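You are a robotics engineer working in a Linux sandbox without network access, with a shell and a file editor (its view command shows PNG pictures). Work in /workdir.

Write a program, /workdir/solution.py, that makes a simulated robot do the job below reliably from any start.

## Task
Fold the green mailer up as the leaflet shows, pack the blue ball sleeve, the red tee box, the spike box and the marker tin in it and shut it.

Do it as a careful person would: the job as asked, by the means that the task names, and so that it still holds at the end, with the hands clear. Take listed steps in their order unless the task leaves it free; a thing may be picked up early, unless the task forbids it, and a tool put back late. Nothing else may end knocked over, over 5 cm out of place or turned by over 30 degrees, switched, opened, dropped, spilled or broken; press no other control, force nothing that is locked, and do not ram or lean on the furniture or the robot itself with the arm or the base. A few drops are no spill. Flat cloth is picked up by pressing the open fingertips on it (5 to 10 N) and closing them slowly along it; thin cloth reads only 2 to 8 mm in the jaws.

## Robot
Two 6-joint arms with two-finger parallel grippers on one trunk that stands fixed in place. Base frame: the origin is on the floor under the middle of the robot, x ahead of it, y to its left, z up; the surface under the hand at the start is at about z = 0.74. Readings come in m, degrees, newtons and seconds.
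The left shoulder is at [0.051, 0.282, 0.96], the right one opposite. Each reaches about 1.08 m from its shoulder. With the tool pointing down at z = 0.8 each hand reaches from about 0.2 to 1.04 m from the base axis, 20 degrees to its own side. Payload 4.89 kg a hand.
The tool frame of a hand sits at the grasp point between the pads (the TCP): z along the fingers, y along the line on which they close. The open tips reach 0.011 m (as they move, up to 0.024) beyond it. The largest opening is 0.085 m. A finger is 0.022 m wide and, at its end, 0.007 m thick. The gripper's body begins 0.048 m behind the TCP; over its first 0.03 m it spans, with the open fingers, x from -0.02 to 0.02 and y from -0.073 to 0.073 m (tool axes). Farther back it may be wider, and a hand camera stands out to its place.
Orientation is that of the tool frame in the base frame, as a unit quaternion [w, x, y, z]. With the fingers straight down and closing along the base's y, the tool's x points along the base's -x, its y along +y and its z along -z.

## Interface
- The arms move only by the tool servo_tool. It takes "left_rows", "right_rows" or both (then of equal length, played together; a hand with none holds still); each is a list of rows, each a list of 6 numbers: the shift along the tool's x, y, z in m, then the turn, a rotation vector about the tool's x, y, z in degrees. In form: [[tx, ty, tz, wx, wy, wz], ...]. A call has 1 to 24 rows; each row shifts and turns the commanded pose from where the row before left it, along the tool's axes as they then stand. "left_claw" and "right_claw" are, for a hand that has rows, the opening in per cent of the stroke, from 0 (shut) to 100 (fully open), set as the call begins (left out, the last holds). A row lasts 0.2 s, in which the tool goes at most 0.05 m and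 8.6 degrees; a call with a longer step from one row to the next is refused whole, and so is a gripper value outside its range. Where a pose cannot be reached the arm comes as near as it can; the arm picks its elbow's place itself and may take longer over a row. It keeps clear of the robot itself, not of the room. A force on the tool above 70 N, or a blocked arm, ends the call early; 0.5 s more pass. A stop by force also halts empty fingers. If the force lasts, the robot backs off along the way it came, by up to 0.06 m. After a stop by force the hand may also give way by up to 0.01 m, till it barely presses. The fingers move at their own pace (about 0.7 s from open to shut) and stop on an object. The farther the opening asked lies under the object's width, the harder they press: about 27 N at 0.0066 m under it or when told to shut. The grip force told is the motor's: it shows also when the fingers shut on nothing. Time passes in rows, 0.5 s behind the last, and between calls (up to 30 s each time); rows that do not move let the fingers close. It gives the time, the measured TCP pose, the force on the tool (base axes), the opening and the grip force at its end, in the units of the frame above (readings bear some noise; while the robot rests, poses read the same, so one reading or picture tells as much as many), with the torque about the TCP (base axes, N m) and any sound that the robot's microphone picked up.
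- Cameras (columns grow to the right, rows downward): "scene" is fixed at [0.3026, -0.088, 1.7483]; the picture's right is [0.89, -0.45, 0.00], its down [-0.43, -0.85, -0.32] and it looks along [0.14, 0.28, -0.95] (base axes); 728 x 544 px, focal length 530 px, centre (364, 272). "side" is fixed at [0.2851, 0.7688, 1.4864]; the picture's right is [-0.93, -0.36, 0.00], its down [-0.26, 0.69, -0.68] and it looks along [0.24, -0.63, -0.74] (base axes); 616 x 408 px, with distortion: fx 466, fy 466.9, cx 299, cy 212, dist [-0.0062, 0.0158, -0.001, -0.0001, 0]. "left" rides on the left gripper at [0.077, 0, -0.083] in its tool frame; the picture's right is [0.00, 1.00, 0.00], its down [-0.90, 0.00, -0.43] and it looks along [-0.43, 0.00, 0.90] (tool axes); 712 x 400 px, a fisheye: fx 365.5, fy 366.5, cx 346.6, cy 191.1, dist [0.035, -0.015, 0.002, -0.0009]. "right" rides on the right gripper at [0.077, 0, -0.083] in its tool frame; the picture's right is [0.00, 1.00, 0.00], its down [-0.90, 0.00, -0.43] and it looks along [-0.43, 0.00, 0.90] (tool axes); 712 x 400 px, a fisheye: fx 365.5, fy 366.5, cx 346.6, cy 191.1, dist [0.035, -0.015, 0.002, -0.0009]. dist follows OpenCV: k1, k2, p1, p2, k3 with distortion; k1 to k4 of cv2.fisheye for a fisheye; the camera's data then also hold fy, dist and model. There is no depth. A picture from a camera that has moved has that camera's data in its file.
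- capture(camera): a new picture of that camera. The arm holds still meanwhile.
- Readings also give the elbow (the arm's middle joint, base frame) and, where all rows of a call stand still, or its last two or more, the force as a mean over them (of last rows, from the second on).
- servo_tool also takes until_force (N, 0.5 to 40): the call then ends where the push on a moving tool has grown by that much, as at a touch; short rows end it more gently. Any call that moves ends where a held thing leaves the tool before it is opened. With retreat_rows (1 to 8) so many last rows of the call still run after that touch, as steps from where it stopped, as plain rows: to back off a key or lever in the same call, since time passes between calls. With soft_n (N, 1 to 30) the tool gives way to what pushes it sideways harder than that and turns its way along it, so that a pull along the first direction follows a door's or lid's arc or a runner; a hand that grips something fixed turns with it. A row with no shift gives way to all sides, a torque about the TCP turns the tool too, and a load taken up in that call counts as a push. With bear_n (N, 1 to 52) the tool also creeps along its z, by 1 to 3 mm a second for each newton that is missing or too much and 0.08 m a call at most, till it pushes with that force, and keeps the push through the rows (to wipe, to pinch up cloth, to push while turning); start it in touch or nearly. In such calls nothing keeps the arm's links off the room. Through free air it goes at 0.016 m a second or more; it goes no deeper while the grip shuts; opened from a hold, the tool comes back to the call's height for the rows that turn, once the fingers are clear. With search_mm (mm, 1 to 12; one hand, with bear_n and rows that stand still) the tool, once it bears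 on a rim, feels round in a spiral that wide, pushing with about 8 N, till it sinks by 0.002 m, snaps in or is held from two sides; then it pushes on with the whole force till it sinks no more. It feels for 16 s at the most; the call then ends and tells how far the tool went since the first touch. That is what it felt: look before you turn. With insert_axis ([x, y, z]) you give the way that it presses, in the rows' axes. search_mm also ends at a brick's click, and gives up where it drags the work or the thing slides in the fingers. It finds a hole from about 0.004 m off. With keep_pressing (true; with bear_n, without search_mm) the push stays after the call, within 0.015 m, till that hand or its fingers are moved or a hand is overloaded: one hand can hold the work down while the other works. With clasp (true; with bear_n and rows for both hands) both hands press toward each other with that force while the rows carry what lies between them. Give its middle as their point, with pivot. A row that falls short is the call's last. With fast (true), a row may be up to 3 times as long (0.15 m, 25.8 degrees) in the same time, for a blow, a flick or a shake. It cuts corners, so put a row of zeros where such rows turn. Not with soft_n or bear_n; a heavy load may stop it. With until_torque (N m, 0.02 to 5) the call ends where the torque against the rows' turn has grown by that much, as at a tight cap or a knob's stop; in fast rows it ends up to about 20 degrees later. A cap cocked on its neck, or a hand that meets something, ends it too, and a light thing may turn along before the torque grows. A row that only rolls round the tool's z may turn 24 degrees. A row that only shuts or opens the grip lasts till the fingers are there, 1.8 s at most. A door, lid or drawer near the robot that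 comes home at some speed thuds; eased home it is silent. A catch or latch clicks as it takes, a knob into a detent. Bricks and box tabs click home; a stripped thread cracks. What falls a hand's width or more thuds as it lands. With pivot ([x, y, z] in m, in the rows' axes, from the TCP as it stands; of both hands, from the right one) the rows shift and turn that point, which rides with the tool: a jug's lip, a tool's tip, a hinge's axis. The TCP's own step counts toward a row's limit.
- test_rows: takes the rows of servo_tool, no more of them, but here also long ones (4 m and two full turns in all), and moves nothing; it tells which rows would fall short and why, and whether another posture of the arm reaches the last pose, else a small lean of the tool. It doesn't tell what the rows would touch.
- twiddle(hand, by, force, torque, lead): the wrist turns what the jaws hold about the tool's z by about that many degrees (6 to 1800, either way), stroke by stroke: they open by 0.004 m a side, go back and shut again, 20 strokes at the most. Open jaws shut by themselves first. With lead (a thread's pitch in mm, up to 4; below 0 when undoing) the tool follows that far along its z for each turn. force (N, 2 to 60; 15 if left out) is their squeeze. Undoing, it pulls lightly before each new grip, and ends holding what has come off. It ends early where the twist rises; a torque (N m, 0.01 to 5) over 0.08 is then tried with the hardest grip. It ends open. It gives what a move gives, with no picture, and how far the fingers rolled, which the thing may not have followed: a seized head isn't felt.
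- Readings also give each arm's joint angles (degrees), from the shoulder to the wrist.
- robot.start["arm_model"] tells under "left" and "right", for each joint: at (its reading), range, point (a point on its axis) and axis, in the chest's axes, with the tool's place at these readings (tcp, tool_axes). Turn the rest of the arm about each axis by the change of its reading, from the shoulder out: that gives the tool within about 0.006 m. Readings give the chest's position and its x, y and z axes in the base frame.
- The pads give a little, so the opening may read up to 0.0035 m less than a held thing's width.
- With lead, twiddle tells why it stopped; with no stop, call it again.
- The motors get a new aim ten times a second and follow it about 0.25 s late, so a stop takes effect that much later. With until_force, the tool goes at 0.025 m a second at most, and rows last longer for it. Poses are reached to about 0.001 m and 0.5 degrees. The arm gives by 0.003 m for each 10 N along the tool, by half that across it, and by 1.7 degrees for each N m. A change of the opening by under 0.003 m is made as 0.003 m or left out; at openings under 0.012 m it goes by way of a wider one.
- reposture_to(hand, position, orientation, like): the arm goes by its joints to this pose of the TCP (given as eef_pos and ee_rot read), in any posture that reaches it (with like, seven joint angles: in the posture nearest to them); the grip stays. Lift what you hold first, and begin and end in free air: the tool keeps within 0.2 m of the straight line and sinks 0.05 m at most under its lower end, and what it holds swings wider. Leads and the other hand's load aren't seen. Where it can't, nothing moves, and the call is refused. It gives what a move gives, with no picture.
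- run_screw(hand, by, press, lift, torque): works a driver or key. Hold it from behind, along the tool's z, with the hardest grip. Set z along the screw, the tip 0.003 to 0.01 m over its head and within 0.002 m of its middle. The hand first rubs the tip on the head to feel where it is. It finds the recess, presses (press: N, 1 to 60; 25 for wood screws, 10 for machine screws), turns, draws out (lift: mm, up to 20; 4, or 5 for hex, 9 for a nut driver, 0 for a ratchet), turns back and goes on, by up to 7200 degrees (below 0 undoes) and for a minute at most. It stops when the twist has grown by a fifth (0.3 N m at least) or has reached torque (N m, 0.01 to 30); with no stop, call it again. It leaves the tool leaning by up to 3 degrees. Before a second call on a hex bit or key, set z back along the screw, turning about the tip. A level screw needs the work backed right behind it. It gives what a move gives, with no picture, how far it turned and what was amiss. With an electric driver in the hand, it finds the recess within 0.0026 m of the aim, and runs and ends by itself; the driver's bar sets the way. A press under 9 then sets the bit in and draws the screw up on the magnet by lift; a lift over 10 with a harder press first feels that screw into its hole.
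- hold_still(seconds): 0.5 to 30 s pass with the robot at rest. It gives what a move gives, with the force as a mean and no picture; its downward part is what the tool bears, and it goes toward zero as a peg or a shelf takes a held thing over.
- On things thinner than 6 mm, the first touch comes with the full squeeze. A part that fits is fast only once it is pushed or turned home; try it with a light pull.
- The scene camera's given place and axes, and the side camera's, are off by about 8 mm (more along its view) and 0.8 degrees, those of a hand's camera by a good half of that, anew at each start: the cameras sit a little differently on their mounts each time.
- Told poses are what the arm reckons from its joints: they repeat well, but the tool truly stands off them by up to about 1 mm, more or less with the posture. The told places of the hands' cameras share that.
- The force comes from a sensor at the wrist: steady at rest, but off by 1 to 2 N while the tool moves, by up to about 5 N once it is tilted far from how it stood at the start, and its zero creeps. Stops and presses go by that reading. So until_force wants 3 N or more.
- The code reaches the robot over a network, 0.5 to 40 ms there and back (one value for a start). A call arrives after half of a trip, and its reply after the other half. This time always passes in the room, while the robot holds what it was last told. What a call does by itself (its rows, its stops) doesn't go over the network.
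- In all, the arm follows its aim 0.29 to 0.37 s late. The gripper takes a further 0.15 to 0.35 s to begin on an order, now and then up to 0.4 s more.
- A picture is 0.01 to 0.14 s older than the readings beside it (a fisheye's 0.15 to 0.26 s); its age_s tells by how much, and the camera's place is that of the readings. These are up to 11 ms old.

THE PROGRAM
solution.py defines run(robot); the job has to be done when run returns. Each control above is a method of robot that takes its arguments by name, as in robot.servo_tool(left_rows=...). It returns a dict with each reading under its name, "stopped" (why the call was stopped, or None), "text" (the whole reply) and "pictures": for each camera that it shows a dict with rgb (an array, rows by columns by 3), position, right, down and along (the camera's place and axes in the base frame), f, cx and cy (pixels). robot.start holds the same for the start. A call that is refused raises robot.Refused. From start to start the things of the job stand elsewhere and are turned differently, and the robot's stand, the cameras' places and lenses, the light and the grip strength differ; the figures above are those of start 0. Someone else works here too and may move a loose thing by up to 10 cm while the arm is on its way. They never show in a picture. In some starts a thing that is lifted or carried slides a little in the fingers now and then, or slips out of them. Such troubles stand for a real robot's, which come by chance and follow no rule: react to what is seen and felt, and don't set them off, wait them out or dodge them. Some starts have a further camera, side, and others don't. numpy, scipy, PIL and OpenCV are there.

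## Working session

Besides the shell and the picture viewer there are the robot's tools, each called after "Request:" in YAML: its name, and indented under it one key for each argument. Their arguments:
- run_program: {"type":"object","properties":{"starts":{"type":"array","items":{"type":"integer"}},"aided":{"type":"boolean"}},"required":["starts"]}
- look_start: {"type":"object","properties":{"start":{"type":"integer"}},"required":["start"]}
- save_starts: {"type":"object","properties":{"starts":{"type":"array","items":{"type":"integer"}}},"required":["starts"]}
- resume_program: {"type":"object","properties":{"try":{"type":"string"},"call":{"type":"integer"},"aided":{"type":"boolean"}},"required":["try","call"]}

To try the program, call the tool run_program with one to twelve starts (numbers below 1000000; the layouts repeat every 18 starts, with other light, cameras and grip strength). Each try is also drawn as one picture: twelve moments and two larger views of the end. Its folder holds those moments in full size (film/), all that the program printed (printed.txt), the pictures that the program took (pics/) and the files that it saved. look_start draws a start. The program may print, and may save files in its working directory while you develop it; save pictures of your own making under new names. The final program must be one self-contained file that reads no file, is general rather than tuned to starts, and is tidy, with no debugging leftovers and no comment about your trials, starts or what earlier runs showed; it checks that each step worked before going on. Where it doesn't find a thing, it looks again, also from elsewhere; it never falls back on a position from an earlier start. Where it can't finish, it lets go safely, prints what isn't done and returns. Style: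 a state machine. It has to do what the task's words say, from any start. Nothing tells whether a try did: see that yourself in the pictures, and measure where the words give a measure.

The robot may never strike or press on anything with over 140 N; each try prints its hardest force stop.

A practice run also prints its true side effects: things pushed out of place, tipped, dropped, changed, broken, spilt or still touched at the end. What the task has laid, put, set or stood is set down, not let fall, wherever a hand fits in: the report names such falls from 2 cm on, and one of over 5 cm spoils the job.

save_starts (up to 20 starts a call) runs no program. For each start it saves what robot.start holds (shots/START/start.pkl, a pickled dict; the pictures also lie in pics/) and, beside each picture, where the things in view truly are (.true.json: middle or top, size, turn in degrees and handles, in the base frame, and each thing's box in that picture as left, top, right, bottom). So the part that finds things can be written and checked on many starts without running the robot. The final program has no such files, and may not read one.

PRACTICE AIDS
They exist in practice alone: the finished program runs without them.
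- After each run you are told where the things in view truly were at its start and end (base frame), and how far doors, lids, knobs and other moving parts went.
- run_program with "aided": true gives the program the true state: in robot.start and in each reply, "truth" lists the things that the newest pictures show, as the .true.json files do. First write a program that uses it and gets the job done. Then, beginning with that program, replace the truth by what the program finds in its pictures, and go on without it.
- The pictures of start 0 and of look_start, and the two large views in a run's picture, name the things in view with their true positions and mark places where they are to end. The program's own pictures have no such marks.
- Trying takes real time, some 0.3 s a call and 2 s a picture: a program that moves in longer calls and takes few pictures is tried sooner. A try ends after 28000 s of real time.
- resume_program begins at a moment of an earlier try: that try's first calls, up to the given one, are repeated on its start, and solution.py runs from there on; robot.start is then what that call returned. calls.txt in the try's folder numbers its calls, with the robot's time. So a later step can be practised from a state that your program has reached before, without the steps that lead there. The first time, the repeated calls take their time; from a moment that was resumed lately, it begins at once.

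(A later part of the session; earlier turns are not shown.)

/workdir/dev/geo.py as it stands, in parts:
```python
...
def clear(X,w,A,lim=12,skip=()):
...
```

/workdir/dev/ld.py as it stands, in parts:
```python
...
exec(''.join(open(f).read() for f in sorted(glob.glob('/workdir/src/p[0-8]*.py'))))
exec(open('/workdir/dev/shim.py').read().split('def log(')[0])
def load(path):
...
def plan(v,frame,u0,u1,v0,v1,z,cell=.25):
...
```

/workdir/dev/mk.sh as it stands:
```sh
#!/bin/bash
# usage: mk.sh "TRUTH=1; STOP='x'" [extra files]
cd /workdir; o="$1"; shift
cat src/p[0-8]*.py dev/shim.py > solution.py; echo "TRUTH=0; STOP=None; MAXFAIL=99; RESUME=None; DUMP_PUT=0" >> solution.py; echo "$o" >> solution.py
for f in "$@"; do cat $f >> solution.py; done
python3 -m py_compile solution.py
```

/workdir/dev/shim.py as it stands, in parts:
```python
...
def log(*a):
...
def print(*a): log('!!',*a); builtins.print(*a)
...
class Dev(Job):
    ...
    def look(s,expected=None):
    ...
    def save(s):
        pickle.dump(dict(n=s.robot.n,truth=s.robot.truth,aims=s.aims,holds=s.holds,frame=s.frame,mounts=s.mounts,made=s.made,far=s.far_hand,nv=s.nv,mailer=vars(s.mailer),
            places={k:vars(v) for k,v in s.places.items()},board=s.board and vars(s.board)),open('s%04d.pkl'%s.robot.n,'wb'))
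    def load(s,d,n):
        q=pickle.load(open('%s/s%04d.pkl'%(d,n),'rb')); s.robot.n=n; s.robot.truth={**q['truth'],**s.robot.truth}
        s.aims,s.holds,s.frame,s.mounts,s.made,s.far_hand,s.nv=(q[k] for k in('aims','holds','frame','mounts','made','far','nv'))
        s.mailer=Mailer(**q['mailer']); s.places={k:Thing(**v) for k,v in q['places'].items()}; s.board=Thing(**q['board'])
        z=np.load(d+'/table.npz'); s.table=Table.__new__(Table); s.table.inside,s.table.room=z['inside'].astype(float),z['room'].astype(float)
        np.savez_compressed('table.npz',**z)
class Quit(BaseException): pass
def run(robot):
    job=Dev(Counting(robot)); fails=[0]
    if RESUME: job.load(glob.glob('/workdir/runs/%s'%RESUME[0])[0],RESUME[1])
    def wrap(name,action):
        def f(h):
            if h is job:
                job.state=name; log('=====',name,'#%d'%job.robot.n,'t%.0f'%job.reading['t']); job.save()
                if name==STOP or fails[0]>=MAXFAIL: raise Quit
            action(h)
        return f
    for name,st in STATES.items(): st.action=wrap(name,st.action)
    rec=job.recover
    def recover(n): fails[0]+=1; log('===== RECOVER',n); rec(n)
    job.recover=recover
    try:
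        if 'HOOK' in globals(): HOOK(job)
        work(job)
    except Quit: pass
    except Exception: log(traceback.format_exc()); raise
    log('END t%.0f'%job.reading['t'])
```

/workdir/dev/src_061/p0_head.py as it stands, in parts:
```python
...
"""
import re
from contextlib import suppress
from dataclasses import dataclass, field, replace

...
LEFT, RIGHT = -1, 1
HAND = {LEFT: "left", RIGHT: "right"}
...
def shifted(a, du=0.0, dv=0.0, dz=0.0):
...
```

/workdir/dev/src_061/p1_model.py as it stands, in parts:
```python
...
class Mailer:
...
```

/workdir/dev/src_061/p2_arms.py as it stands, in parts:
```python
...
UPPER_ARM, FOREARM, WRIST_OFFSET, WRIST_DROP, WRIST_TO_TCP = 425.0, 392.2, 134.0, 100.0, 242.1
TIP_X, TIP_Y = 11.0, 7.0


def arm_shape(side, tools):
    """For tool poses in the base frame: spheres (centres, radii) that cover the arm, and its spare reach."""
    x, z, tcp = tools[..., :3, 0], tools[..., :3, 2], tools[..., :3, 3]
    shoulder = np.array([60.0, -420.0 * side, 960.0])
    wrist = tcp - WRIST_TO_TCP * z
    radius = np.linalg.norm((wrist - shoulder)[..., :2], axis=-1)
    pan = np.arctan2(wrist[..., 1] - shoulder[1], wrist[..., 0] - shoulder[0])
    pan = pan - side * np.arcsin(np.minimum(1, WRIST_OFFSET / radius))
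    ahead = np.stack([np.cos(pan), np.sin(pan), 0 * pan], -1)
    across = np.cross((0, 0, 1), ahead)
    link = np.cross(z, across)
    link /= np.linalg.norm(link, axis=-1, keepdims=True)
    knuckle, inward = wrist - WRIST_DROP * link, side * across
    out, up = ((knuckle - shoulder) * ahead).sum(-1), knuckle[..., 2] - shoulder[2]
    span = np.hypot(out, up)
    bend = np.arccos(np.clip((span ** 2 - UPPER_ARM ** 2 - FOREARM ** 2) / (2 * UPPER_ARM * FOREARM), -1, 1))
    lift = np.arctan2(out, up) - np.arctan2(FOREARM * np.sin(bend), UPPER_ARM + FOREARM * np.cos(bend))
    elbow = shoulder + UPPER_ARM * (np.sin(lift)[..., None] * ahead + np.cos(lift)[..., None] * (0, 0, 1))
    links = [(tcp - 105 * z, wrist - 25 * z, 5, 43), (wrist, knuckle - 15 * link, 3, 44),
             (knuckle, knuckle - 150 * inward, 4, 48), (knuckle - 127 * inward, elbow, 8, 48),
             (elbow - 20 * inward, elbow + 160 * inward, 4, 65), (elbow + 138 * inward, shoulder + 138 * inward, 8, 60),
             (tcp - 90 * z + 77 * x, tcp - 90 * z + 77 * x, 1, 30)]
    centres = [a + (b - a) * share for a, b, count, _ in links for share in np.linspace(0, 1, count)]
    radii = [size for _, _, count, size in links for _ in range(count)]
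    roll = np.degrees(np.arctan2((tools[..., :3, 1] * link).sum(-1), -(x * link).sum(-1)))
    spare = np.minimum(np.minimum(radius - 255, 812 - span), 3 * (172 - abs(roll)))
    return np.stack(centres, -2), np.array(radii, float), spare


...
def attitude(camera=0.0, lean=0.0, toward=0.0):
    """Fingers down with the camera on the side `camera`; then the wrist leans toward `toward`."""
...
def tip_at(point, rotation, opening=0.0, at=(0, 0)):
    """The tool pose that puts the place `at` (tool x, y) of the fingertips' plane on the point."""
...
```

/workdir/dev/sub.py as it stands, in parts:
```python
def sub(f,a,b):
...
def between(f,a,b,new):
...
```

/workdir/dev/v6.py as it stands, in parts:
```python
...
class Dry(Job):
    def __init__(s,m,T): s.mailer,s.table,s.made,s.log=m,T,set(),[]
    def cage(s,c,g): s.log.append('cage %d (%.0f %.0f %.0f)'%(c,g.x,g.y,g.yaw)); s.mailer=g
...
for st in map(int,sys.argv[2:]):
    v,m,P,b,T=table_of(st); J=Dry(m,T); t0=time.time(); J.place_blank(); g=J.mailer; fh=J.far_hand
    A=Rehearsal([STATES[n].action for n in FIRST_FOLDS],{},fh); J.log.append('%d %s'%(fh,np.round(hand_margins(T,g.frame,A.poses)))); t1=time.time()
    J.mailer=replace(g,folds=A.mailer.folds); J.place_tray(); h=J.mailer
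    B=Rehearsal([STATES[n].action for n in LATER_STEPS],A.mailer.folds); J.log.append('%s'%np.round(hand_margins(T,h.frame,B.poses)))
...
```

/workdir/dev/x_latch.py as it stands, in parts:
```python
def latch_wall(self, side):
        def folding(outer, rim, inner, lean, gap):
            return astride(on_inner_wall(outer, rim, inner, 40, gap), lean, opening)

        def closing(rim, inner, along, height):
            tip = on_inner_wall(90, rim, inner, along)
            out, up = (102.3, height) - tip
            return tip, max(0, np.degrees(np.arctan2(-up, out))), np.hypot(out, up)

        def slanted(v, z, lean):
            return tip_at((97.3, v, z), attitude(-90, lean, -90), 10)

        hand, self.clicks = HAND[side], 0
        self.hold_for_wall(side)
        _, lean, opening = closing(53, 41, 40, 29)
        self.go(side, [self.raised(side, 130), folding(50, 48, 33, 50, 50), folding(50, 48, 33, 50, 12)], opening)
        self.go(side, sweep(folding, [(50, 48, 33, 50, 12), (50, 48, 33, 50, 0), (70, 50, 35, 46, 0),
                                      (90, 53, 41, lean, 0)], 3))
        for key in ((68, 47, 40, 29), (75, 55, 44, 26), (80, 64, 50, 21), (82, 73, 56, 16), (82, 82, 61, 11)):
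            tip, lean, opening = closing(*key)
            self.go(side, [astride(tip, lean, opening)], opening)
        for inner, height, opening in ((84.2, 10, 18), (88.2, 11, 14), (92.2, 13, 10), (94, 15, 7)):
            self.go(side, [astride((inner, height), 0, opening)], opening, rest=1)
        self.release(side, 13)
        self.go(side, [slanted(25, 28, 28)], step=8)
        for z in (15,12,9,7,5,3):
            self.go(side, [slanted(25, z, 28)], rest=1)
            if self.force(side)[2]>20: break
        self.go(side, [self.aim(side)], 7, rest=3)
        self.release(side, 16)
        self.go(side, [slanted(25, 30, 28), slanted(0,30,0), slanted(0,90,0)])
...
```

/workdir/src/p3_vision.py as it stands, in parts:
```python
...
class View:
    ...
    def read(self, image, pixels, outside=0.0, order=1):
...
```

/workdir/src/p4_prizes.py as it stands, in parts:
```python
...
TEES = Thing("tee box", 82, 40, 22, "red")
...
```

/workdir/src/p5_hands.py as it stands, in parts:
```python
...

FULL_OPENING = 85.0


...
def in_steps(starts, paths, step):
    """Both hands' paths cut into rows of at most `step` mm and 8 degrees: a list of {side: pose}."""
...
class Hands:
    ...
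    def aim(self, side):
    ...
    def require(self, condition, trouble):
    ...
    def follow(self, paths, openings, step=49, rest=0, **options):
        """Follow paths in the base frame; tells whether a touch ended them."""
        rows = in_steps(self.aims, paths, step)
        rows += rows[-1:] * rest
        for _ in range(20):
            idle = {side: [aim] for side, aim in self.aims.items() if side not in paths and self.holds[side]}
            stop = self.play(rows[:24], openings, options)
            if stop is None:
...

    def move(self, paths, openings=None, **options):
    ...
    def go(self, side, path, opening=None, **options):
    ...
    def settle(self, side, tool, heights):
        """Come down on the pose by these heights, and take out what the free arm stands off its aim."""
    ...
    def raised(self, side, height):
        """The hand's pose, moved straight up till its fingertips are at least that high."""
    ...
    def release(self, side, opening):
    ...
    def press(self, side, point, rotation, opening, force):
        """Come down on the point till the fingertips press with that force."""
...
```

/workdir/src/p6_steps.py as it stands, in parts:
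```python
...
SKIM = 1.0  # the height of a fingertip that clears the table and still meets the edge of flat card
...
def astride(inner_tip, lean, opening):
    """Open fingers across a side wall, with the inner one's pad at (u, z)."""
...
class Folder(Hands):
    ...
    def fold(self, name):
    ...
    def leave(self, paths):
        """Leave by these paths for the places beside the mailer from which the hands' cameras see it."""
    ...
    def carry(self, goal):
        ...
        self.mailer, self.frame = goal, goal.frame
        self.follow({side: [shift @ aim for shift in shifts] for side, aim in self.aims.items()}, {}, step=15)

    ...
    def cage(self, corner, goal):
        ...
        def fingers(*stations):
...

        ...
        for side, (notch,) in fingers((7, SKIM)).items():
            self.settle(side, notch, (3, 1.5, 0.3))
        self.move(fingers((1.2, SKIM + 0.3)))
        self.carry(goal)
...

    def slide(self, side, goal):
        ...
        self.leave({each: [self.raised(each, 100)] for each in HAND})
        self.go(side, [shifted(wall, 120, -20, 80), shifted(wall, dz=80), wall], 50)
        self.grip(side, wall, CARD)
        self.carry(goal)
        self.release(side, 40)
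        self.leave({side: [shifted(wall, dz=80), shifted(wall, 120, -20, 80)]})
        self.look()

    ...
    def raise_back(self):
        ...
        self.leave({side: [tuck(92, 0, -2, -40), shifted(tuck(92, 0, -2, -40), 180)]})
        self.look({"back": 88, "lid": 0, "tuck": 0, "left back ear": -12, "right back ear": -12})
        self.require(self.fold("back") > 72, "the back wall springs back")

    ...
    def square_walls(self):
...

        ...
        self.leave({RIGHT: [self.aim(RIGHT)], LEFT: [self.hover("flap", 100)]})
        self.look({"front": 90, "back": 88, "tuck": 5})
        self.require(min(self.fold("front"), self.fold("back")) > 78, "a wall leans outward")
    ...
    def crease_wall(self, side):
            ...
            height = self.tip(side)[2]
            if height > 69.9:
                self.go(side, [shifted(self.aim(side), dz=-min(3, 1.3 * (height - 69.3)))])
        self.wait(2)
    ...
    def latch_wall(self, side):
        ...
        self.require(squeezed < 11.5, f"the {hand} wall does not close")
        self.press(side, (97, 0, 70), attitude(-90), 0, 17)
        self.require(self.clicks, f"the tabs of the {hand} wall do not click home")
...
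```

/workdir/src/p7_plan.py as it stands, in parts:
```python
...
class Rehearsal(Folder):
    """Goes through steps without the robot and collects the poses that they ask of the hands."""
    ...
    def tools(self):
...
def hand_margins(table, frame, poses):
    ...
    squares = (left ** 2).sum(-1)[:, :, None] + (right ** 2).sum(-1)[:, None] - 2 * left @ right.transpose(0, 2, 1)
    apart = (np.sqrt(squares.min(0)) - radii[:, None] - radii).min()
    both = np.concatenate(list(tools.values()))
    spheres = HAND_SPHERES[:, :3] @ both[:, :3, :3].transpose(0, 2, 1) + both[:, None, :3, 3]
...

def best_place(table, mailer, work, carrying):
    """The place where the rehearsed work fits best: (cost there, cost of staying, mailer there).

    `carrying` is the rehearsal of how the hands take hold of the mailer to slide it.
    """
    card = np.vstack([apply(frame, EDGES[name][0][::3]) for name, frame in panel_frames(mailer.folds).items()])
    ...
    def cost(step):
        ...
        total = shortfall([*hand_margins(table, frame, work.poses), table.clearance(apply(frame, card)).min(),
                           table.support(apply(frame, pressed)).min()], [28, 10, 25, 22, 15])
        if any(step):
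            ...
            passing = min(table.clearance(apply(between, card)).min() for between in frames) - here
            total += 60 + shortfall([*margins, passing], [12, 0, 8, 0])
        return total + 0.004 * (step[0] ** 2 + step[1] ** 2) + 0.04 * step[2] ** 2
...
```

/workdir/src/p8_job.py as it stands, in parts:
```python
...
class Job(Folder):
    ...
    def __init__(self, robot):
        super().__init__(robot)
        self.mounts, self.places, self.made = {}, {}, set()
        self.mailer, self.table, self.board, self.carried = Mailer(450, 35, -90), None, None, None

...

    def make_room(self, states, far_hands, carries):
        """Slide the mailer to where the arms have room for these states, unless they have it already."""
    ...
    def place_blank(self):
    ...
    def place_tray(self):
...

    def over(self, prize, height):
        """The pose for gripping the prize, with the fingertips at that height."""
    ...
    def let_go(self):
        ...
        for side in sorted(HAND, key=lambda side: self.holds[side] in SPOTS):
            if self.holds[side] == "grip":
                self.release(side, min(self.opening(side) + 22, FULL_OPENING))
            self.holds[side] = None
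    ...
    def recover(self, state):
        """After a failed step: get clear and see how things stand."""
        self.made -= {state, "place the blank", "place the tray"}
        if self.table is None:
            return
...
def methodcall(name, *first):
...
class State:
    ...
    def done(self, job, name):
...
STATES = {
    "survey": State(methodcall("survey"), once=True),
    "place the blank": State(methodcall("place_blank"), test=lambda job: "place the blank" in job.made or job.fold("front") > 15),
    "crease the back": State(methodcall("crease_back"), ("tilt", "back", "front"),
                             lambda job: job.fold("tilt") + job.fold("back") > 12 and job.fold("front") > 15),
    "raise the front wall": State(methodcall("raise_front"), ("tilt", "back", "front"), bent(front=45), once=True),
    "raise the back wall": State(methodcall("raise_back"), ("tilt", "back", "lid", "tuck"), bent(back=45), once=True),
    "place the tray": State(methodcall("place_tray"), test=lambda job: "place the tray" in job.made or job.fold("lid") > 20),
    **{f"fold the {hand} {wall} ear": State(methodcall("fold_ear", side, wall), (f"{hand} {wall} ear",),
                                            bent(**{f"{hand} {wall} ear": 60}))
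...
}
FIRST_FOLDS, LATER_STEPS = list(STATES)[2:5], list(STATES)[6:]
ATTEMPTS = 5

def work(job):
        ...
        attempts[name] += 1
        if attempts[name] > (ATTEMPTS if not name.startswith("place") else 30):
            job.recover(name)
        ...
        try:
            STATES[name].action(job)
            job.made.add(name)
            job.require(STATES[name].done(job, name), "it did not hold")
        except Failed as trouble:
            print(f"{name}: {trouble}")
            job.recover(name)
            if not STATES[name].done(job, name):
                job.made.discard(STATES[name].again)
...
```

```bash
cd /workdir; cp -r src dev/src_065; cat dev/sub.py; python3 - <<'E'
exec(open('/workdir/dev/sub.py').read())
sub('p2','''(wrist, knuckle - 15 * link, 3, 44),
             (knuckle, knuckle - 150 * inward, 4, 48), (knuckle - 127 * inward, elbow, 8, 48),
             (elbow - 20 * inward, elbow + 160 * inward, 4, 65), (elbow + 138 * inward, shoulder + 138 * inward, 8, 60),
             (tcp - 90 * z + 77 * x, tcp - 90 * z + 77 * x, 1, 30)]''','''(wrist, knuckle - 15 * link, 3, 54),
             (knuckle, knuckle - 150 * inward, 4, 54), (knuckle - 127 * inward, elbow, 8, 54),
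             (elbow - 20 * inward, elbow + 160 * inward, 4, 85), (elbow + 138 * inward, shoulder + 138 * inward, 8, 72)]''')
sub('p2','''    links = [(tcp - 105 * z, wrist - 25 * z, 5, 43), (wrist''','''    links = [(tcp - 90 * z + 77 * x, tcp - 90 * z + 77 * x, 1, 30), (tcp - 105 * z, wrist - 25 * z, 5, 43),
             (wrist''')
sub('p2','radius - 255, 812 - span','radius - 270, 818 - span')
sub('p2','TIP_X, TIP_Y = 11.0, 7.0','TIP_X, TIP_Y = 11.0, 7.0\nIN_HAND = 6  # so many of an arm\'s first spheres ride with its tool')
sub('p7','''    apart = (np.sqrt(squares.min(0)) - radii[:, None] - radii).min()
''','''    gaps = np.sqrt(squares.min(0)) - radii[:, None] - radii
    apart = min(gaps[IN_HAND:].min(), gaps[:, IN_HAND:].min())
''')
sub('p7','def best_place(table, mailer, work, carrying):','def best_place(table, mailer, work, carrying, extra):')
sub('p7','''how the hands take hold of the mailer to slide it.
''','''how the hands take hold of the mailer to slide it,
    and `extra` is how much more room than usual the arms want.
''')
sub('p7','[28, 10, 25, 22, 15])','[20 + extra, 12 + extra, 25, 22, 15])')
sub('p7','[12, 0, 8, 0]','[5, 0, 8, 0]')
# hands
sub('p5','''        rows = in_steps(self.aims, paths, step)
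        rows += rows[-1:] * rest
''','''        if any(abs(opening - self.opening(side)) > 20 and len(paths[side]) > 1 for side, opening in openings.items()):
            paths = {side: path[:1] * FINGER_ROWS + path[1:] for side, path in paths.items()}
        rows = in_steps(self.aims, paths, step)
        rows += rows[-1:] * rest
''')
sub('p5','FULL_OPENING = 85.0','FULL_OPENING = 85.0\nFINGER_ROWS = 5  # so many rows pass at a path\'s first pose while the fingers open or close')
# steps
sub('p6','''self.look({"back": 88, "lid": 0, "tuck": 0, "left''','''self.look({"back": 88, "lid": 0, "left''')
sub('p6','''self.look({"front": 90, "back": 88, "tuck": 5})''','''self.look({"front": 90, "back": 88})''')
sub('p6','''self.aims.items()}, {}, step=15)''','''self.aims.items()}, {}, step=9)''')
sub('p6','''            self.settle(side, notch, (3, 1.5, 0.3))
        self.move(fingers((1.2, SKIM + 0.3)))''','''            self.settle(side, notch, (3, 1.5, 0.5))
        self.move(fingers((1.2, SKIM + 0.5)))''')
sub('p6','shifted(wall, dz=80), wall], 50)','shifted(wall, dz=80), wall], 38)')
sub('p6','''        self.release(side, 40)
        self.leave({side: [shifted(wall, dz=80)''','''        self.release(side, 30)
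        self.leave({side: [shifted(wall, dz=80)''')
sub('p6','if height > 69.9:','if height > 70.2:')
sub('p6','1.3 * (height - 69.3)','1.3 * (height - 69.6)')
between('p6','''        for key in ((68, 47, 40, 29)''','''        self.press(side, (97, 0, 70)''','''        for key in ((68, 47, 40, 29), (75, 55, 44, 26), (80, 64, 50, 21), (82, 73, 56, 16), (82, 82, 61, 11)):
            tip, lean, opening = closing(*key)
            self.go(side, [astride(tip, lean, opening)], opening)
        self.squeeze_wall(side)
''')
sub('p6','''    def latch_wall(self, side):
        """Squeeze a creased side wall together over the ears, and press it till its tabs drop into the floor."""
''','''    def squeeze_wall(self, side):
        """Close the fingers on a side wall till its tabs have slid over the floor and stand in their slots.

        The hand rises meanwhile, so that its friction does not wedge the tabs on the floor.
        """
        def slanted(v, z, lean):
            return tip_at((97.3, v, z), attitude(-90, lean, -90), 10)

        for _ in range(3):
            for inner, height, opening in ((84.2, 10, 18), (88.7, 11, 14), (94, 15, 7)):
                self.go(side, [astride((inner, height), 0, opening)], opening, step=1.5, rest=1)
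            if self.opening(side) < 11.5:
                break
            self.release(side, self.opening(side) + 4)
        self.require(self.opening(side) < 16, f"the {HAND[side]} wall does not close")
        self.release(side, 13)
        if not self.clicks:
            self.go(side, [slanted(25, 28, 28), slanted(25, 16, 28)], step=8)
            self.go(side, [slanted(25, 5.5, 28)], step=4, rest=1)
            self.go(side, [self.aim(side)], 7, rest=3)
            self.aims[side] = self.tools()[side]
        self.release(side, 16)
        self.go(side, [self.raised(side, 30), slanted(0, 35, 0), slanted(0, 90, 0)])

    def latch_wall(self, side):
        """Fold a creased side wall together over the ears, and press it till its tabs click into the floor."""
''')
# job
between('p8','    def make_room(','    def over(','''    def ways_to_carry(self):
        if self.fold("front") > 75:
            return [methodcall("slide", side) for side in HAND if side == RIGHT or TEES.name not in self.made]
        flat = all(abs(self.fold(name)) < 10 for name in ("tilt", "back", "front"))
        return [methodcall("cage", corner) for corner in (-1, 1) if flat]

    def make_room(self, state):
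        """Slide the mailer to where the arms have room for this state and the next, unless they have it already."""
        if state in self.roomy or self.table is None:
            return
        group = [state] if self.cramped[state] else FIRST_FOLDS if state in FIRST_FOLDS else LATER_STEPS
        group = [name for name in group if not STATES[name].done(self, name)]
        far_hands = HAND if "raise the back wall" in group else [LEFT]
        works = {hand: Rehearsal([STATES[name].action for name in group], self.mailer.folds, hand) for hand in far_hands}
        for reluctance in (100, 400, 900):
            plans = [(np.inf, self.far_hand, None, None)]
            for carry in self.ways_to_carry():
                carrying = Rehearsal([lambda hands: carry(hands, None)], self.mailer.folds)
                for hand, work in works.items():
                    there, here, goal = best_place(self.table, self.mailer, work, carrying, 30 * self.cramped[state])
                    handicap = 300 if hand == RIGHT else 0
                    plans += [(here + handicap - reluctance, hand, None, None), (there + handicap, hand, carry, goal)]
            _, self.far_hand, carry, goal = min(plans, key=lambda plan: plan[0])
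            if carry is None:
                break
            carry(self, goal)
        self.roomy = set(group)

''')
sub('p8','''        self.mounts, self.places, self.made = {}, {}, set()
''','''        self.mounts, self.places, self.made, self.roomy, self.cramped = {}, {}, set(), set(), Counter()
''')
sub('p0','import re\n','import re\nfrom collections import Counter\n')
sub('p8','''            if self.holds[side] == "grip":
                self.release(side, min(self.opening(side) + 22, FULL_OPENING))''','''            if self.holds[side] == "grip" or 1.5 < self.opening(side) < 20:
                self.release(side, min(self.opening(side) + 22, FULL_OPENING))''')
sub('p8','''        self.made -= {state, "place the blank", "place the tray"}
''','''        self.made.discard(state)
        self.roomy.clear()
''')
between('p8','    "place the blank": State','    "crease the back"','')
between('p8','    "place the tray": State','    **{f"fold the {hand} {wall} ear"','')
sub('p8','list(STATES)[2:5], list(STATES)[6:]','list(STATES)[1:4], list(STATES)[4:]')
sub('p8','''(ATTEMPTS if not name.startswith("place") else 30)''','ATTEMPTS')
sub('p8','ATTEMPTS = 5','ATTEMPTS = 6')
sub('p8','''        try:
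            STATES[name].action(job)''','''        try:
            job.make_room(name)
            STATES[name].action(job)''')
sub('p8','''            print(f"{name}: {trouble}")
''','''            print(f"{name}: {trouble}")
            job.cramped[name] += isinstance(trouble, OutOfReach)
''')
s=open('/workdir/dev/shim.py').read()
a=s.index("    def wrap(name,action):"); b=s.index("    rec=job.recover")
s=s[:a]+'''    room=job.make_room
    def make_room(name):
        job.state=name; log('=====',name,'#%d'%job.robot.n,'t%.0f'%job.reading['t']); job.save()
        if name==STOP or fails[0]>=MAXFAIL: raise Quit
        room(name)
    job.make_room=make_room
'''+s[b:]
s=s.replace("made=s.made,far","made=s.made,roomy=s.roomy,far").replace("        s.mailer=Mailer(**q['mailer']);","        s.roomy=q.get('roomy',set(STATES)); s.mailer=Mailer(**q['mailer']);")
open('/workdir/dev/shim.py','w').write(s)
s=open('/workdir/dev/v6.py').read()
s=s.replace("s.made,s.log=m,T,set(),[]","s.made,s.log,s.roomy,s.cramped,s.far_hand=m,T,set(),[],set(),Counter(),LEFT").replace("J.place_blank()","J.make_room(FIRST_FOLDS[0])").replace("J.place_tray()","J.make_room(LATER_STEPS[0])")
open('/workdir/dev/v6.py','w').write(s)
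E
sed -n '/def squeeze_wall/,/def open_lid/p' src/p6* | tail -24; (python3 dev/v6.py a 0 1 2 3 4 5 6 7 8 > /tmp/a.txt &  python3 dev/v6.py b 9 10 11 12 13 14 15 16 17 > /tmp/b.txt; wait); cat /tmp/a.txt /tmp/b.txt
```

```text
def sub(f,a,b):
    f='/workdir/src/'+[x for x in __import__('os').listdir('/workdir/src') if x.startswith(f)][0] if len(f)==2 else f
    s=open(f).read(); assert s.count(a)==1,(f,a,s.count(a)); open(f,'w').write(s.replace(a,b))
def between(f,a,b,new):
    f='/workdir/src/'+[x for x in __import__('os').listdir('/workdir/src') if x.startswith(f)][0] if len(f)==2 else f
    s=open(f).read(); assert s.count(a)==1,(f,a,s.count(a)); i=s.index(a); j=s.index(b,i+1); open(f,'w').write(s[:i]+new+s[j:])

        def closing(rim, inner, along, height):
            tip = on_inner_wall(90, rim, inner, along)
            out, up = (102.3, height) - tip
            return tip, max(0, np.degrees(np.arctan2(-up, out))), np.hypot(out, up)

        hand, self.clicks = HAND[side], 0
        self.hold_for_wall(side)
        _, lean, opening = closing(53, 41, 40, 29)
        self.go(side, [self.raised(side, 130), folding(50, 48, 33, 50, 50), folding(50, 48, 33, 50, 12)], opening)
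        self.go(side, sweep(folding, [(50, 48, 33, 50, 12), (50, 48, 33, 50, 0), (70, 50, 35, 46, 0),
                                      (90, 53, 41, lean, 0)], 3))
        for key in ((68, 47, 40, 29), (75, 55, 44, 26), (80, 64, 50, 21), (82, 73, 56, 16), (82, 82, 61, 11)):
            tip, lean, opening = closing(*key)
            self.go(side, [astride(tip, lean, opening)], opening)
        self.squeeze_wall(side)
        self.press(side, (97, 0, 70), attitude(-90), 0, 17)
        self.require(self.clicks, f"the tabs of the {hand} wall do not click home")
        self.mailer.folds.update({f"{hand} outer": 90, f"{hand} rim": 83, f"{hand} inner": 97,
                                  f"{hand} back ear": 90, f"{hand} front ear": 90, "front": 89, "back": 89})
        self.leave({each: [self.raised(each, 115)] for each in {side, LEFT}})
        self.look()

    def open_lid(self):
0 (406 247 -118) cage -1 (469 246 -120) -1 [20. 67. 46.] slide -1 (493 319 -102) [29.  2. 25.] 7s 6s
1 (397 271 -76) cage -1 (449 207 -127) -1 [19. 67. 24.] slide -1 (448 209 -118) [41.  2. 25.] 7s 6s
2 (410 205 -100) cage -1 (452 215 -127) -1 [19. 67. 26.] slide -1 (453 276 -100) [20.  2. 24.] 7s 7s
3 (352 245 -109) cage -1 (462 221 -118) -1 [20. 67. 26.] slide -1 (456 279 -108) [20.  2. 29.] 8s 7s
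4 (432 241 -89) cage -1 (459 215 -109) -1 [20. 67. 25.] slide -1 (423 137 -128) [28.  2. 25.] 7s 6s
5 (445 226 -102) cage -1 (459 218 -101) -1 [20. 67. 88.] [53.  2. 88.] 7s 3s
6 (478 268 -88) -1 [22. 67. 20.] slide -1 (472 322 -84) [32.  2. 25.] 3s 6s
7 (514 204 -98) cage -1 (533 244 -98) -1 [76. 67. 25.] [75.  2. 25.] 7s 3s
8 (452 267 -92) cage -1 (461 280 -131) -1 [19. 67. 29.] slide -1 (463 276 -108) [27.  2. 25.] 7s 6s
9 (763 110 -166) cage 1 (740 163 -132) 1 [12.  9. 18.] slide -1 (692 116 -93) [-0.  2. 22.] 8s 7s
10 (710 194 -117) cage -1 (609 234 -107) -1 [19. 67. 72.] [20.  2. 38.] 7s 3s
11 (370 204 -87) cage -1 (454 210 -122) -1 [19. 67. 24.] slide -1 (484 283 -107) [45.  2. 25.] 8s 7s
12 (418 104 -85) cage -1 (409 101 -91) -1 [20. 67. 32.] slide -1 (389 124 -103) [20.  2. 25.] 7s 7s
13 (410 226 -109) cage -1 (447 227 -134) -1 [19. 67. 25.] slide -1 (446 243 -113) [24.  2. 25.] 7s 7s
14 (367 200 -76) cage -1 (463 225 -118) -1 [20. 67. 35.] slide -1 (477 320 -100) [28.  2. 25.] 7s 6s
15 (439 162 -137) cage -1 (444 176 -132) -1 [33. 67. 36.] slide -1 (457 235 -114) [36.  2. 25.] 7s 6s
16 (358 177 -124) cage -1 (480 288 -84) -1 [19. 67. 25.] slide -1 (460 294 -99) [20.  2. 25.] 7s 5s
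17 (530 323 -105) -1 [52. 67. 25.] slide -1 (523 313 -101) [20.  2. 25.] 4s 6s
```

```bash
cd /workdir; python3 - <<'E'
exec(open('/workdir/dev/sub.py').read())
sub('p2','IN_HAND = 6','IN_HAND = 7')
E
(python3 dev/v6.py a 0 1 4 8 > /tmp/a.txt &  python3 dev/v6.py b 9 10 12 15 > /tmp/b.txt; wait); cat /tmp/a.txt /tmp/b.txt; python3 dev/w2.py runs/065_start116 126 "crease the left wall" | grep -E "gap (-|[0-9] |1[0-9] )" | head -4
```

```text
0 (406 247 -118) cage -1 (469 246 -120) -1 [20. 84. 46.] slide -1 (470 329 -93) [21. 10. 26.] 7s 7s
1 (397 271 -76) cage -1 (449 207 -127) -1 [19. 83. 24.] slide -1 (443 216 -108) [36. 11. 25.] 7s 6s
4 (432 241 -89) cage -1 (459 215 -109) -1 [20. 96. 25.] slide -1 (412 132 -123) [18.  8. 22.] 8s 6s
8 (452 267 -92) cage -1 (461 280 -131) -1 [19. 71. 29.] slide -1 (475 288 -98) [37. 11. 25.] 7s 6s
9 (763 110 -166) cage 1 (740 163 -132) 1 [12.  9. 18.] slide -1 (692 116 -93) [-0. 30. 22.] 7s 6s
10 (710 194 -117) cage -1 (609 234 -107) -1 [19. 96. 72.] [20.  8. 38.] 7s 3s
12 (418 104 -85) cage -1 (409 101 -91) -1 [20. 82. 32.] slide -1 (389 124 -103) [20. 29. 25.] 7s 6s
15 (439 162 -137) cage -1 (444 176 -132) -1 [33. 83. 36.] slide -1 (461 233 -105) [44. 11. 24.] 7s 6s
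17 L [-88.  -8. 100.] R [97.  0. 59.] gap -1 9 6 spare 118 215
18 L [-86.  -8.  91.] R [97.  0. 59.] gap -19 7 6 spare 124 215
```

```bash
cd /workdir; dev/mk.sh "MAXFAIL=8"
```

```text
(no output)
```

Request:
run_program:
  starts: [116,118,120,127,130,135,141,143,146,147,149,150]
  aided: true

```text
start 116: the program ran to its end; ended at 866 s after 541 calls; force stops 2, the hardest at 70 N; side effects: none; picture: runs/069_start116/film.png
truly, at the start (base frame, m): green mailer middle [0.457, 0.269, 0.741], turned -91.0 degrees; blue ball sleeve middle [0.569, -0.134, 0.772], turned -97.0 degrees; green mailer inside top [0.461, 0.269, 0.743], turned -91.0 degrees; red tee box middle [0.491, -0.124, 0.76], turned -97.0 degrees; spike box middle [0.421, -0.07, 0.762], turned -97.0 degrees; marker tin middle [0.409, -0.16, 0.759], turned -97.0 degrees; green mailer left lid wing middle [0.637, 0.38, 0.741], turned to 0.0 degrees (shut 90.0, open 0.0); green mailer left back ear middle [0.547, 0.39, 0.741], turned to 0.0 degrees (shut 90.0, open 0.0); green mailer lid middle [0.635, 0.266, 0.741], turned to -0.0 degrees (shut 90.0, open 0.0); green mailer tuck flap middle [0.72, 0.265, 0.741], turned to -0.0 degrees (shut 90.0, open 0.0); mailer leaflet middle [0.884, 0.245, 0.873], turned -101.0 degrees; prize goods board middle [0.491, -0.124, 0.744], turned -97.0 degrees; green mailer back wall middle [0.547, 0.268, 0.741], turned to -0.0 degrees (shut 90.0, open 0.0); green mailer left wall top middle [0.46, 0.44, 0.741], turned to 0.0 degrees (shut 90.0, open 0.0); green mailer left inner wall middle [0.46, 0.477, 0.741], turned to 0.0 degrees (shut 90.0, open 0.0); green mailer left outer wall middle [0.459, 0.404, 0.741], turned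 to -0.0 degrees (shut 90.0, open 0.0)
truly, at the end (base frame, m): green mailer middle [0.53, 0.277, 0.741], turned -99.0 degrees; blue ball sleeve middle [0.561, 0.272, 0.766], turned -99.0 degrees; green mailer inside top [0.534, 0.276, 0.743], turned -99.0 degrees; red tee box middle [0.514, 0.312, 0.78], turned -99.0 degrees; spike box middle [0.519, 0.324, 0.756], turned -98.0 degrees; marker tin middle [0.507, 0.255, 0.753], turned -97.0 degrees; green mailer right wall top middle [0.515, 0.18, 0.809], turned to 85.1 degrees (shut 90.0, open 0.0); green mailer left wall top middle [0.545, 0.373, 0.808], turned to 90.9 degrees (shut 90.0, open 0.0); green mailer right outer wall middle [0.514, 0.177, 0.775], turned to 89.6 degrees (shut 90.0, open 0.0); green mailer left outer wall middle [0.546, 0.377, 0.775], turned to 89.6 degrees (shut 90.0, open 0.0); green mailer right front ear middle [0.483, 0.185, 0.774], turned to 89.5 degrees (shut 90.0, open 0.0); green mailer right lid wing middle [0.518, 0.189, 0.781], turned to 92.8 degrees (shut 90.0, open 0.0); green mailer right inner wall middle [0.515, 0.184, 0.776], turned to 94.3 degrees (shut 90.0, open 0.0); green mailer left lid wing middle [0.545, 0.364, 0.781], turned to 91.9 degrees (shut 90.0, open 0.0); green mailer left front ear middle [0.514, 0.378, 0.774], turned to 89.5 degrees (shut 90.0, open 0.0); green mailer left inner wall middle [0.545, 0.37, 0.775], turned to 88.5 degrees (shut 90.0, open 0.0)
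truly, parts that move: green mailer left lid wing turns from 90 (shut) to 0 (open) degrees: 0 at the start, 0 to 154.8 on the way, 91.9 at the end; green mailer left back ear turns from 90 (shut) to 0 (open) degrees: 0 at the start, -13.2 to 152.7 on the way, 89.5 at the end; green mailer lid turns from 90 (shut) to 0 (open) degrees: -0 at the start, -47 to 91.5 on the way, 91.5 at the end; green mailer tuck flap turns from 90 (shut) to 0 (open) degrees: -0 at the start, -37.6 to 122.2 on the way, 88.1 at the end; green mailer back wall turns from 90 (shut) to 0 (open) degrees: -0 at the start, -0 to 148.5 on the way, 90.9 at the end; green mailer left wall top turns from 90 (shut) to 0 (open) degrees: 0 at the start, -0.4 to 96.8 on the way, 90.9 at the end; green mailer left inner wall turns from 90 (shut) to 0 (open) degrees: 0 at the start, -0.2 to 101.4 on the way, 88.5 at the end; green mailer left outer wall turns from 90 (shut) to 0 (open) degrees: -0 at the start, -0.5 to 90.1 on the way, 89.6 at the end
raise the front wall: stopped in row 1 (right hand): the force on the tool passed its limit at 70 N (the readings are from after the stop); the commanded pose is now the measured one
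raise the front wall: stopped in row 5 (right hand): the force on the tool passed its limit at 70 N (the readings are from after the stop); the commanded pose is now the measured one
The mailer is folded, packed and shut.

start 118: the program ran to its end; ended at 951 s after 624 calls; force stops 3, the hardest at 70 N; side effects: none; picture: runs/069_start118/film.png
truly, at the start (base frame, m): green mailer middle [0.714, 0.184, 0.741], turned -117.0 degrees; blue ball sleeve middle [0.801, -0.135, 0.772], turned -75.0 degrees; green mailer inside top [0.717, 0.182, 0.743], turned -117.0 degrees; red tee box middle [0.726, -0.155, 0.76], turned -75.0 degrees; spike box middle [0.64, -0.131, 0.762], turned -75.0 degrees; marker tin middle [0.663, -0.219, 0.759], turned -75.0 degrees; prize goods board middle [0.726, -0.155, 0.744], turned -75.0 degrees; green mailer front wall middle [0.634, 0.225, 0.741], turned to 0.0 degrees (shut 90.0, open 0.0); green mailer right front ear middle [0.579, 0.115, 0.741], turned to -0.0 degrees (shut 90.0, open 0.0); green mailer right outer wall middle [0.653, 0.064, 0.741], turned to -0.0 degrees (shut 90.0, open 0.0); green mailer left front ear middle [0.69, 0.334, 0.741], turned to -0.0 degrees (shut 90.0, open 0.0); green mailer right inner wall middle [0.62, -0.001, 0.741], turned to 0.0 degrees (shut 90.0, open 0.0); green mailer back wall middle [0.794, 0.143, 0.741], turned to -0.0 degrees (shut 90.0, open 0.0); green mailer right wall top middle [0.636, 0.031, 0.741], turned to 0.0 degrees (shut 90.0, open 0.0); green mailer left outer wall middle [0.774, 0.304, 0.741], turned to -0.0 degrees (shut 90.0, open 0.0); green mailer right back ear middle [0.737, 0.035, 0.741], turned to 0.0 degrees (shut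 90.0, open 0.0)
truly, at the end (base frame, m): green mailer middle [0.592, 0.226, 0.741], turned -90.0 degrees; blue ball sleeve middle [0.623, 0.224, 0.766], turned -90.0 degrees; green mailer inside top [0.596, 0.226, 0.743], turned -90.0 degrees; red tee box middle [0.573, 0.26, 0.78], turned -90.0 degrees; spike box middle [0.57, 0.27, 0.756], turned -88.0 degrees; marker tin middle [0.571, 0.201, 0.753], turned -75.0 degrees; green mailer left wall top middle [0.592, 0.324, 0.808], turned to 93.0 degrees (shut 90.0, open 0.0); green mailer right wall top middle [0.592, 0.128, 0.809], turned to 88.0 degrees (shut 90.0, open 0.0); green mailer left outer wall middle [0.592, 0.327, 0.775], turned to 89.6 degrees (shut 90.0, open 0.0); green mailer right outer wall middle [0.592, 0.125, 0.775], turned to 89.6 degrees (shut 90.0, open 0.0); green mailer left lid wing middle [0.593, 0.314, 0.781], turned to 92.6 degrees (shut 90.0, open 0.0); green mailer left front ear middle [0.56, 0.324, 0.774], turned to 89.5 degrees (shut 90.0, open 0.0); green mailer left inner wall middle [0.592, 0.32, 0.775], turned to 86.4 degrees (shut 90.0, open 0.0); green mailer right front ear middle [0.56, 0.128, 0.774], turned to 89.5 degrees (shut 90.0, open 0.0); green mailer right lid wing middle [0.593, 0.138, 0.781], turned to 92.7 degrees (shut 90.0, open 0.0); green mailer right inner wall middle [0.592, 0.132, 0.776], turned to 91.4 degrees (shut 90.0, open 0.0)
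truly, parts that move: green mailer front wall turns from 90 (shut) to 0 (open) degrees: 0 at the start, 0 to 148.5 on the way, 89.4 at the end; green mailer right front ear turns from 90 (shut) to 0 (open) degrees: -0 at the start, -28 to 160.8 on the way, 89.5 at the end; green mailer right outer wall turns from 90 (shut) to 0 (open) degrees: -0 at the start, -6.2 to 90.4 on the way, 89.6 at the end; green mailer left front ear turns from 90 (shut) to 0 (open) degrees: -0 at the start, -28 to 163.7 on the way, 89.5 at the end; green mailer right inner wall turns from 90 (shut) to 0 (open) degrees: 0 at the start, -0.6 to 108.7 on the way, 91.4 at the end; green mailer back wall turns from 90 (shut) to 0 (open) degrees: -0 at the start, -0 to 146.3 on the way, 90.9 at the end; green mailer right wall top turns from 90 (shut) to 0 (open) degrees: 0 at the start, -1.4 to 97.7 on the way, 88 at the end; green mailer left outer wall turns from 90 (shut) to 0 (open) degrees: -0 at the start, -0 to 90.2 on the way, 89.6 at the end
raise the front wall: stopped in row 6 (right hand): the force on the tool passed its limit at 70 N (the readings are from after the stop); the commanded pose is now the measured one
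raise the front wall: stopped in row 6 (right hand): the force on the tool passed its limit at 70 N (the readings are from after the stop); the commanded pose is now the measured one
raise the front wall: the fingers closed to 0.0 mm in place of 3
while recovering: the mailer has been moved
raise the front wall: stopped in row 6 (right hand): the force on the tool passed its limit at 70 N (the readings are from after the stop); the commanded pose is now the measured one
raise the back wall: a pose is out of reach
raise the back wall: the fingers closed to 0.0 mm in place of 3
while recovering: the mailer has been moved
raise the back wall: the fingers closed to 0.0 mm in place of 3
while recovering: the mailer has been moved
The mailer is folded, packed and shut.

start 120: the program ran to its end; ended at 766 s after 499 calls; force stops 0; side effects: none; picture: runs/069_start120/film.png
truly, at the start (base frame, m): green mailer middle [0.408, 0.099, 0.741], turned -85.0 degrees; blue ball sleeve middle [0.39, -0.316, 0.772], turned 127.0 degrees; green mailer inside top [0.412, 0.099, 0.743], turned -85.0 degrees; red tee box middle [0.452, -0.269, 0.76], turned 127.0 degrees; spike box middle [0.541, -0.258, 0.762], turned 127.0 degrees; marker tin middle [0.485, -0.185, 0.759], turned 127.0 degrees; prize goods board middle [0.452, -0.269, 0.744], turned 127.0 degrees; green mailer lid middle [0.586, 0.115, 0.741], turned to -0.0 degrees (shut 90.0, open 0.0); green mailer back wall middle [0.498, 0.107, 0.741], turned to -0.0 degrees (shut 90.0, open 0.0); green mailer left lid wing middle [0.576, 0.228, 0.741], turned to 0.0 degrees (shut 90.0, open 0.0); green mailer left back ear middle [0.486, 0.229, 0.741], turned to 0.0 degrees (shut 90.0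, open 0.0); green mailer tuck flap middle [0.671, 0.122, 0.741], turned to -0.0 degrees (shut 90.0, open 0.0); green mailer right lid wing middle [0.596, 0.001, 0.741], turned to 0.0 degrees (shut 90.0, open 0.0); green mailer right back ear middle [0.507, -0.015, 0.741], turned to 0.0 degrees (shut 90.0, open 0.0); green mailer left outer wall middle [0.397, 0.233, 0.741], turned to -0.0 degrees (shut 90.0, open 0.0); mailer leaflet middle [0.833, 0.102, 0.873], turned -76.0 degrees
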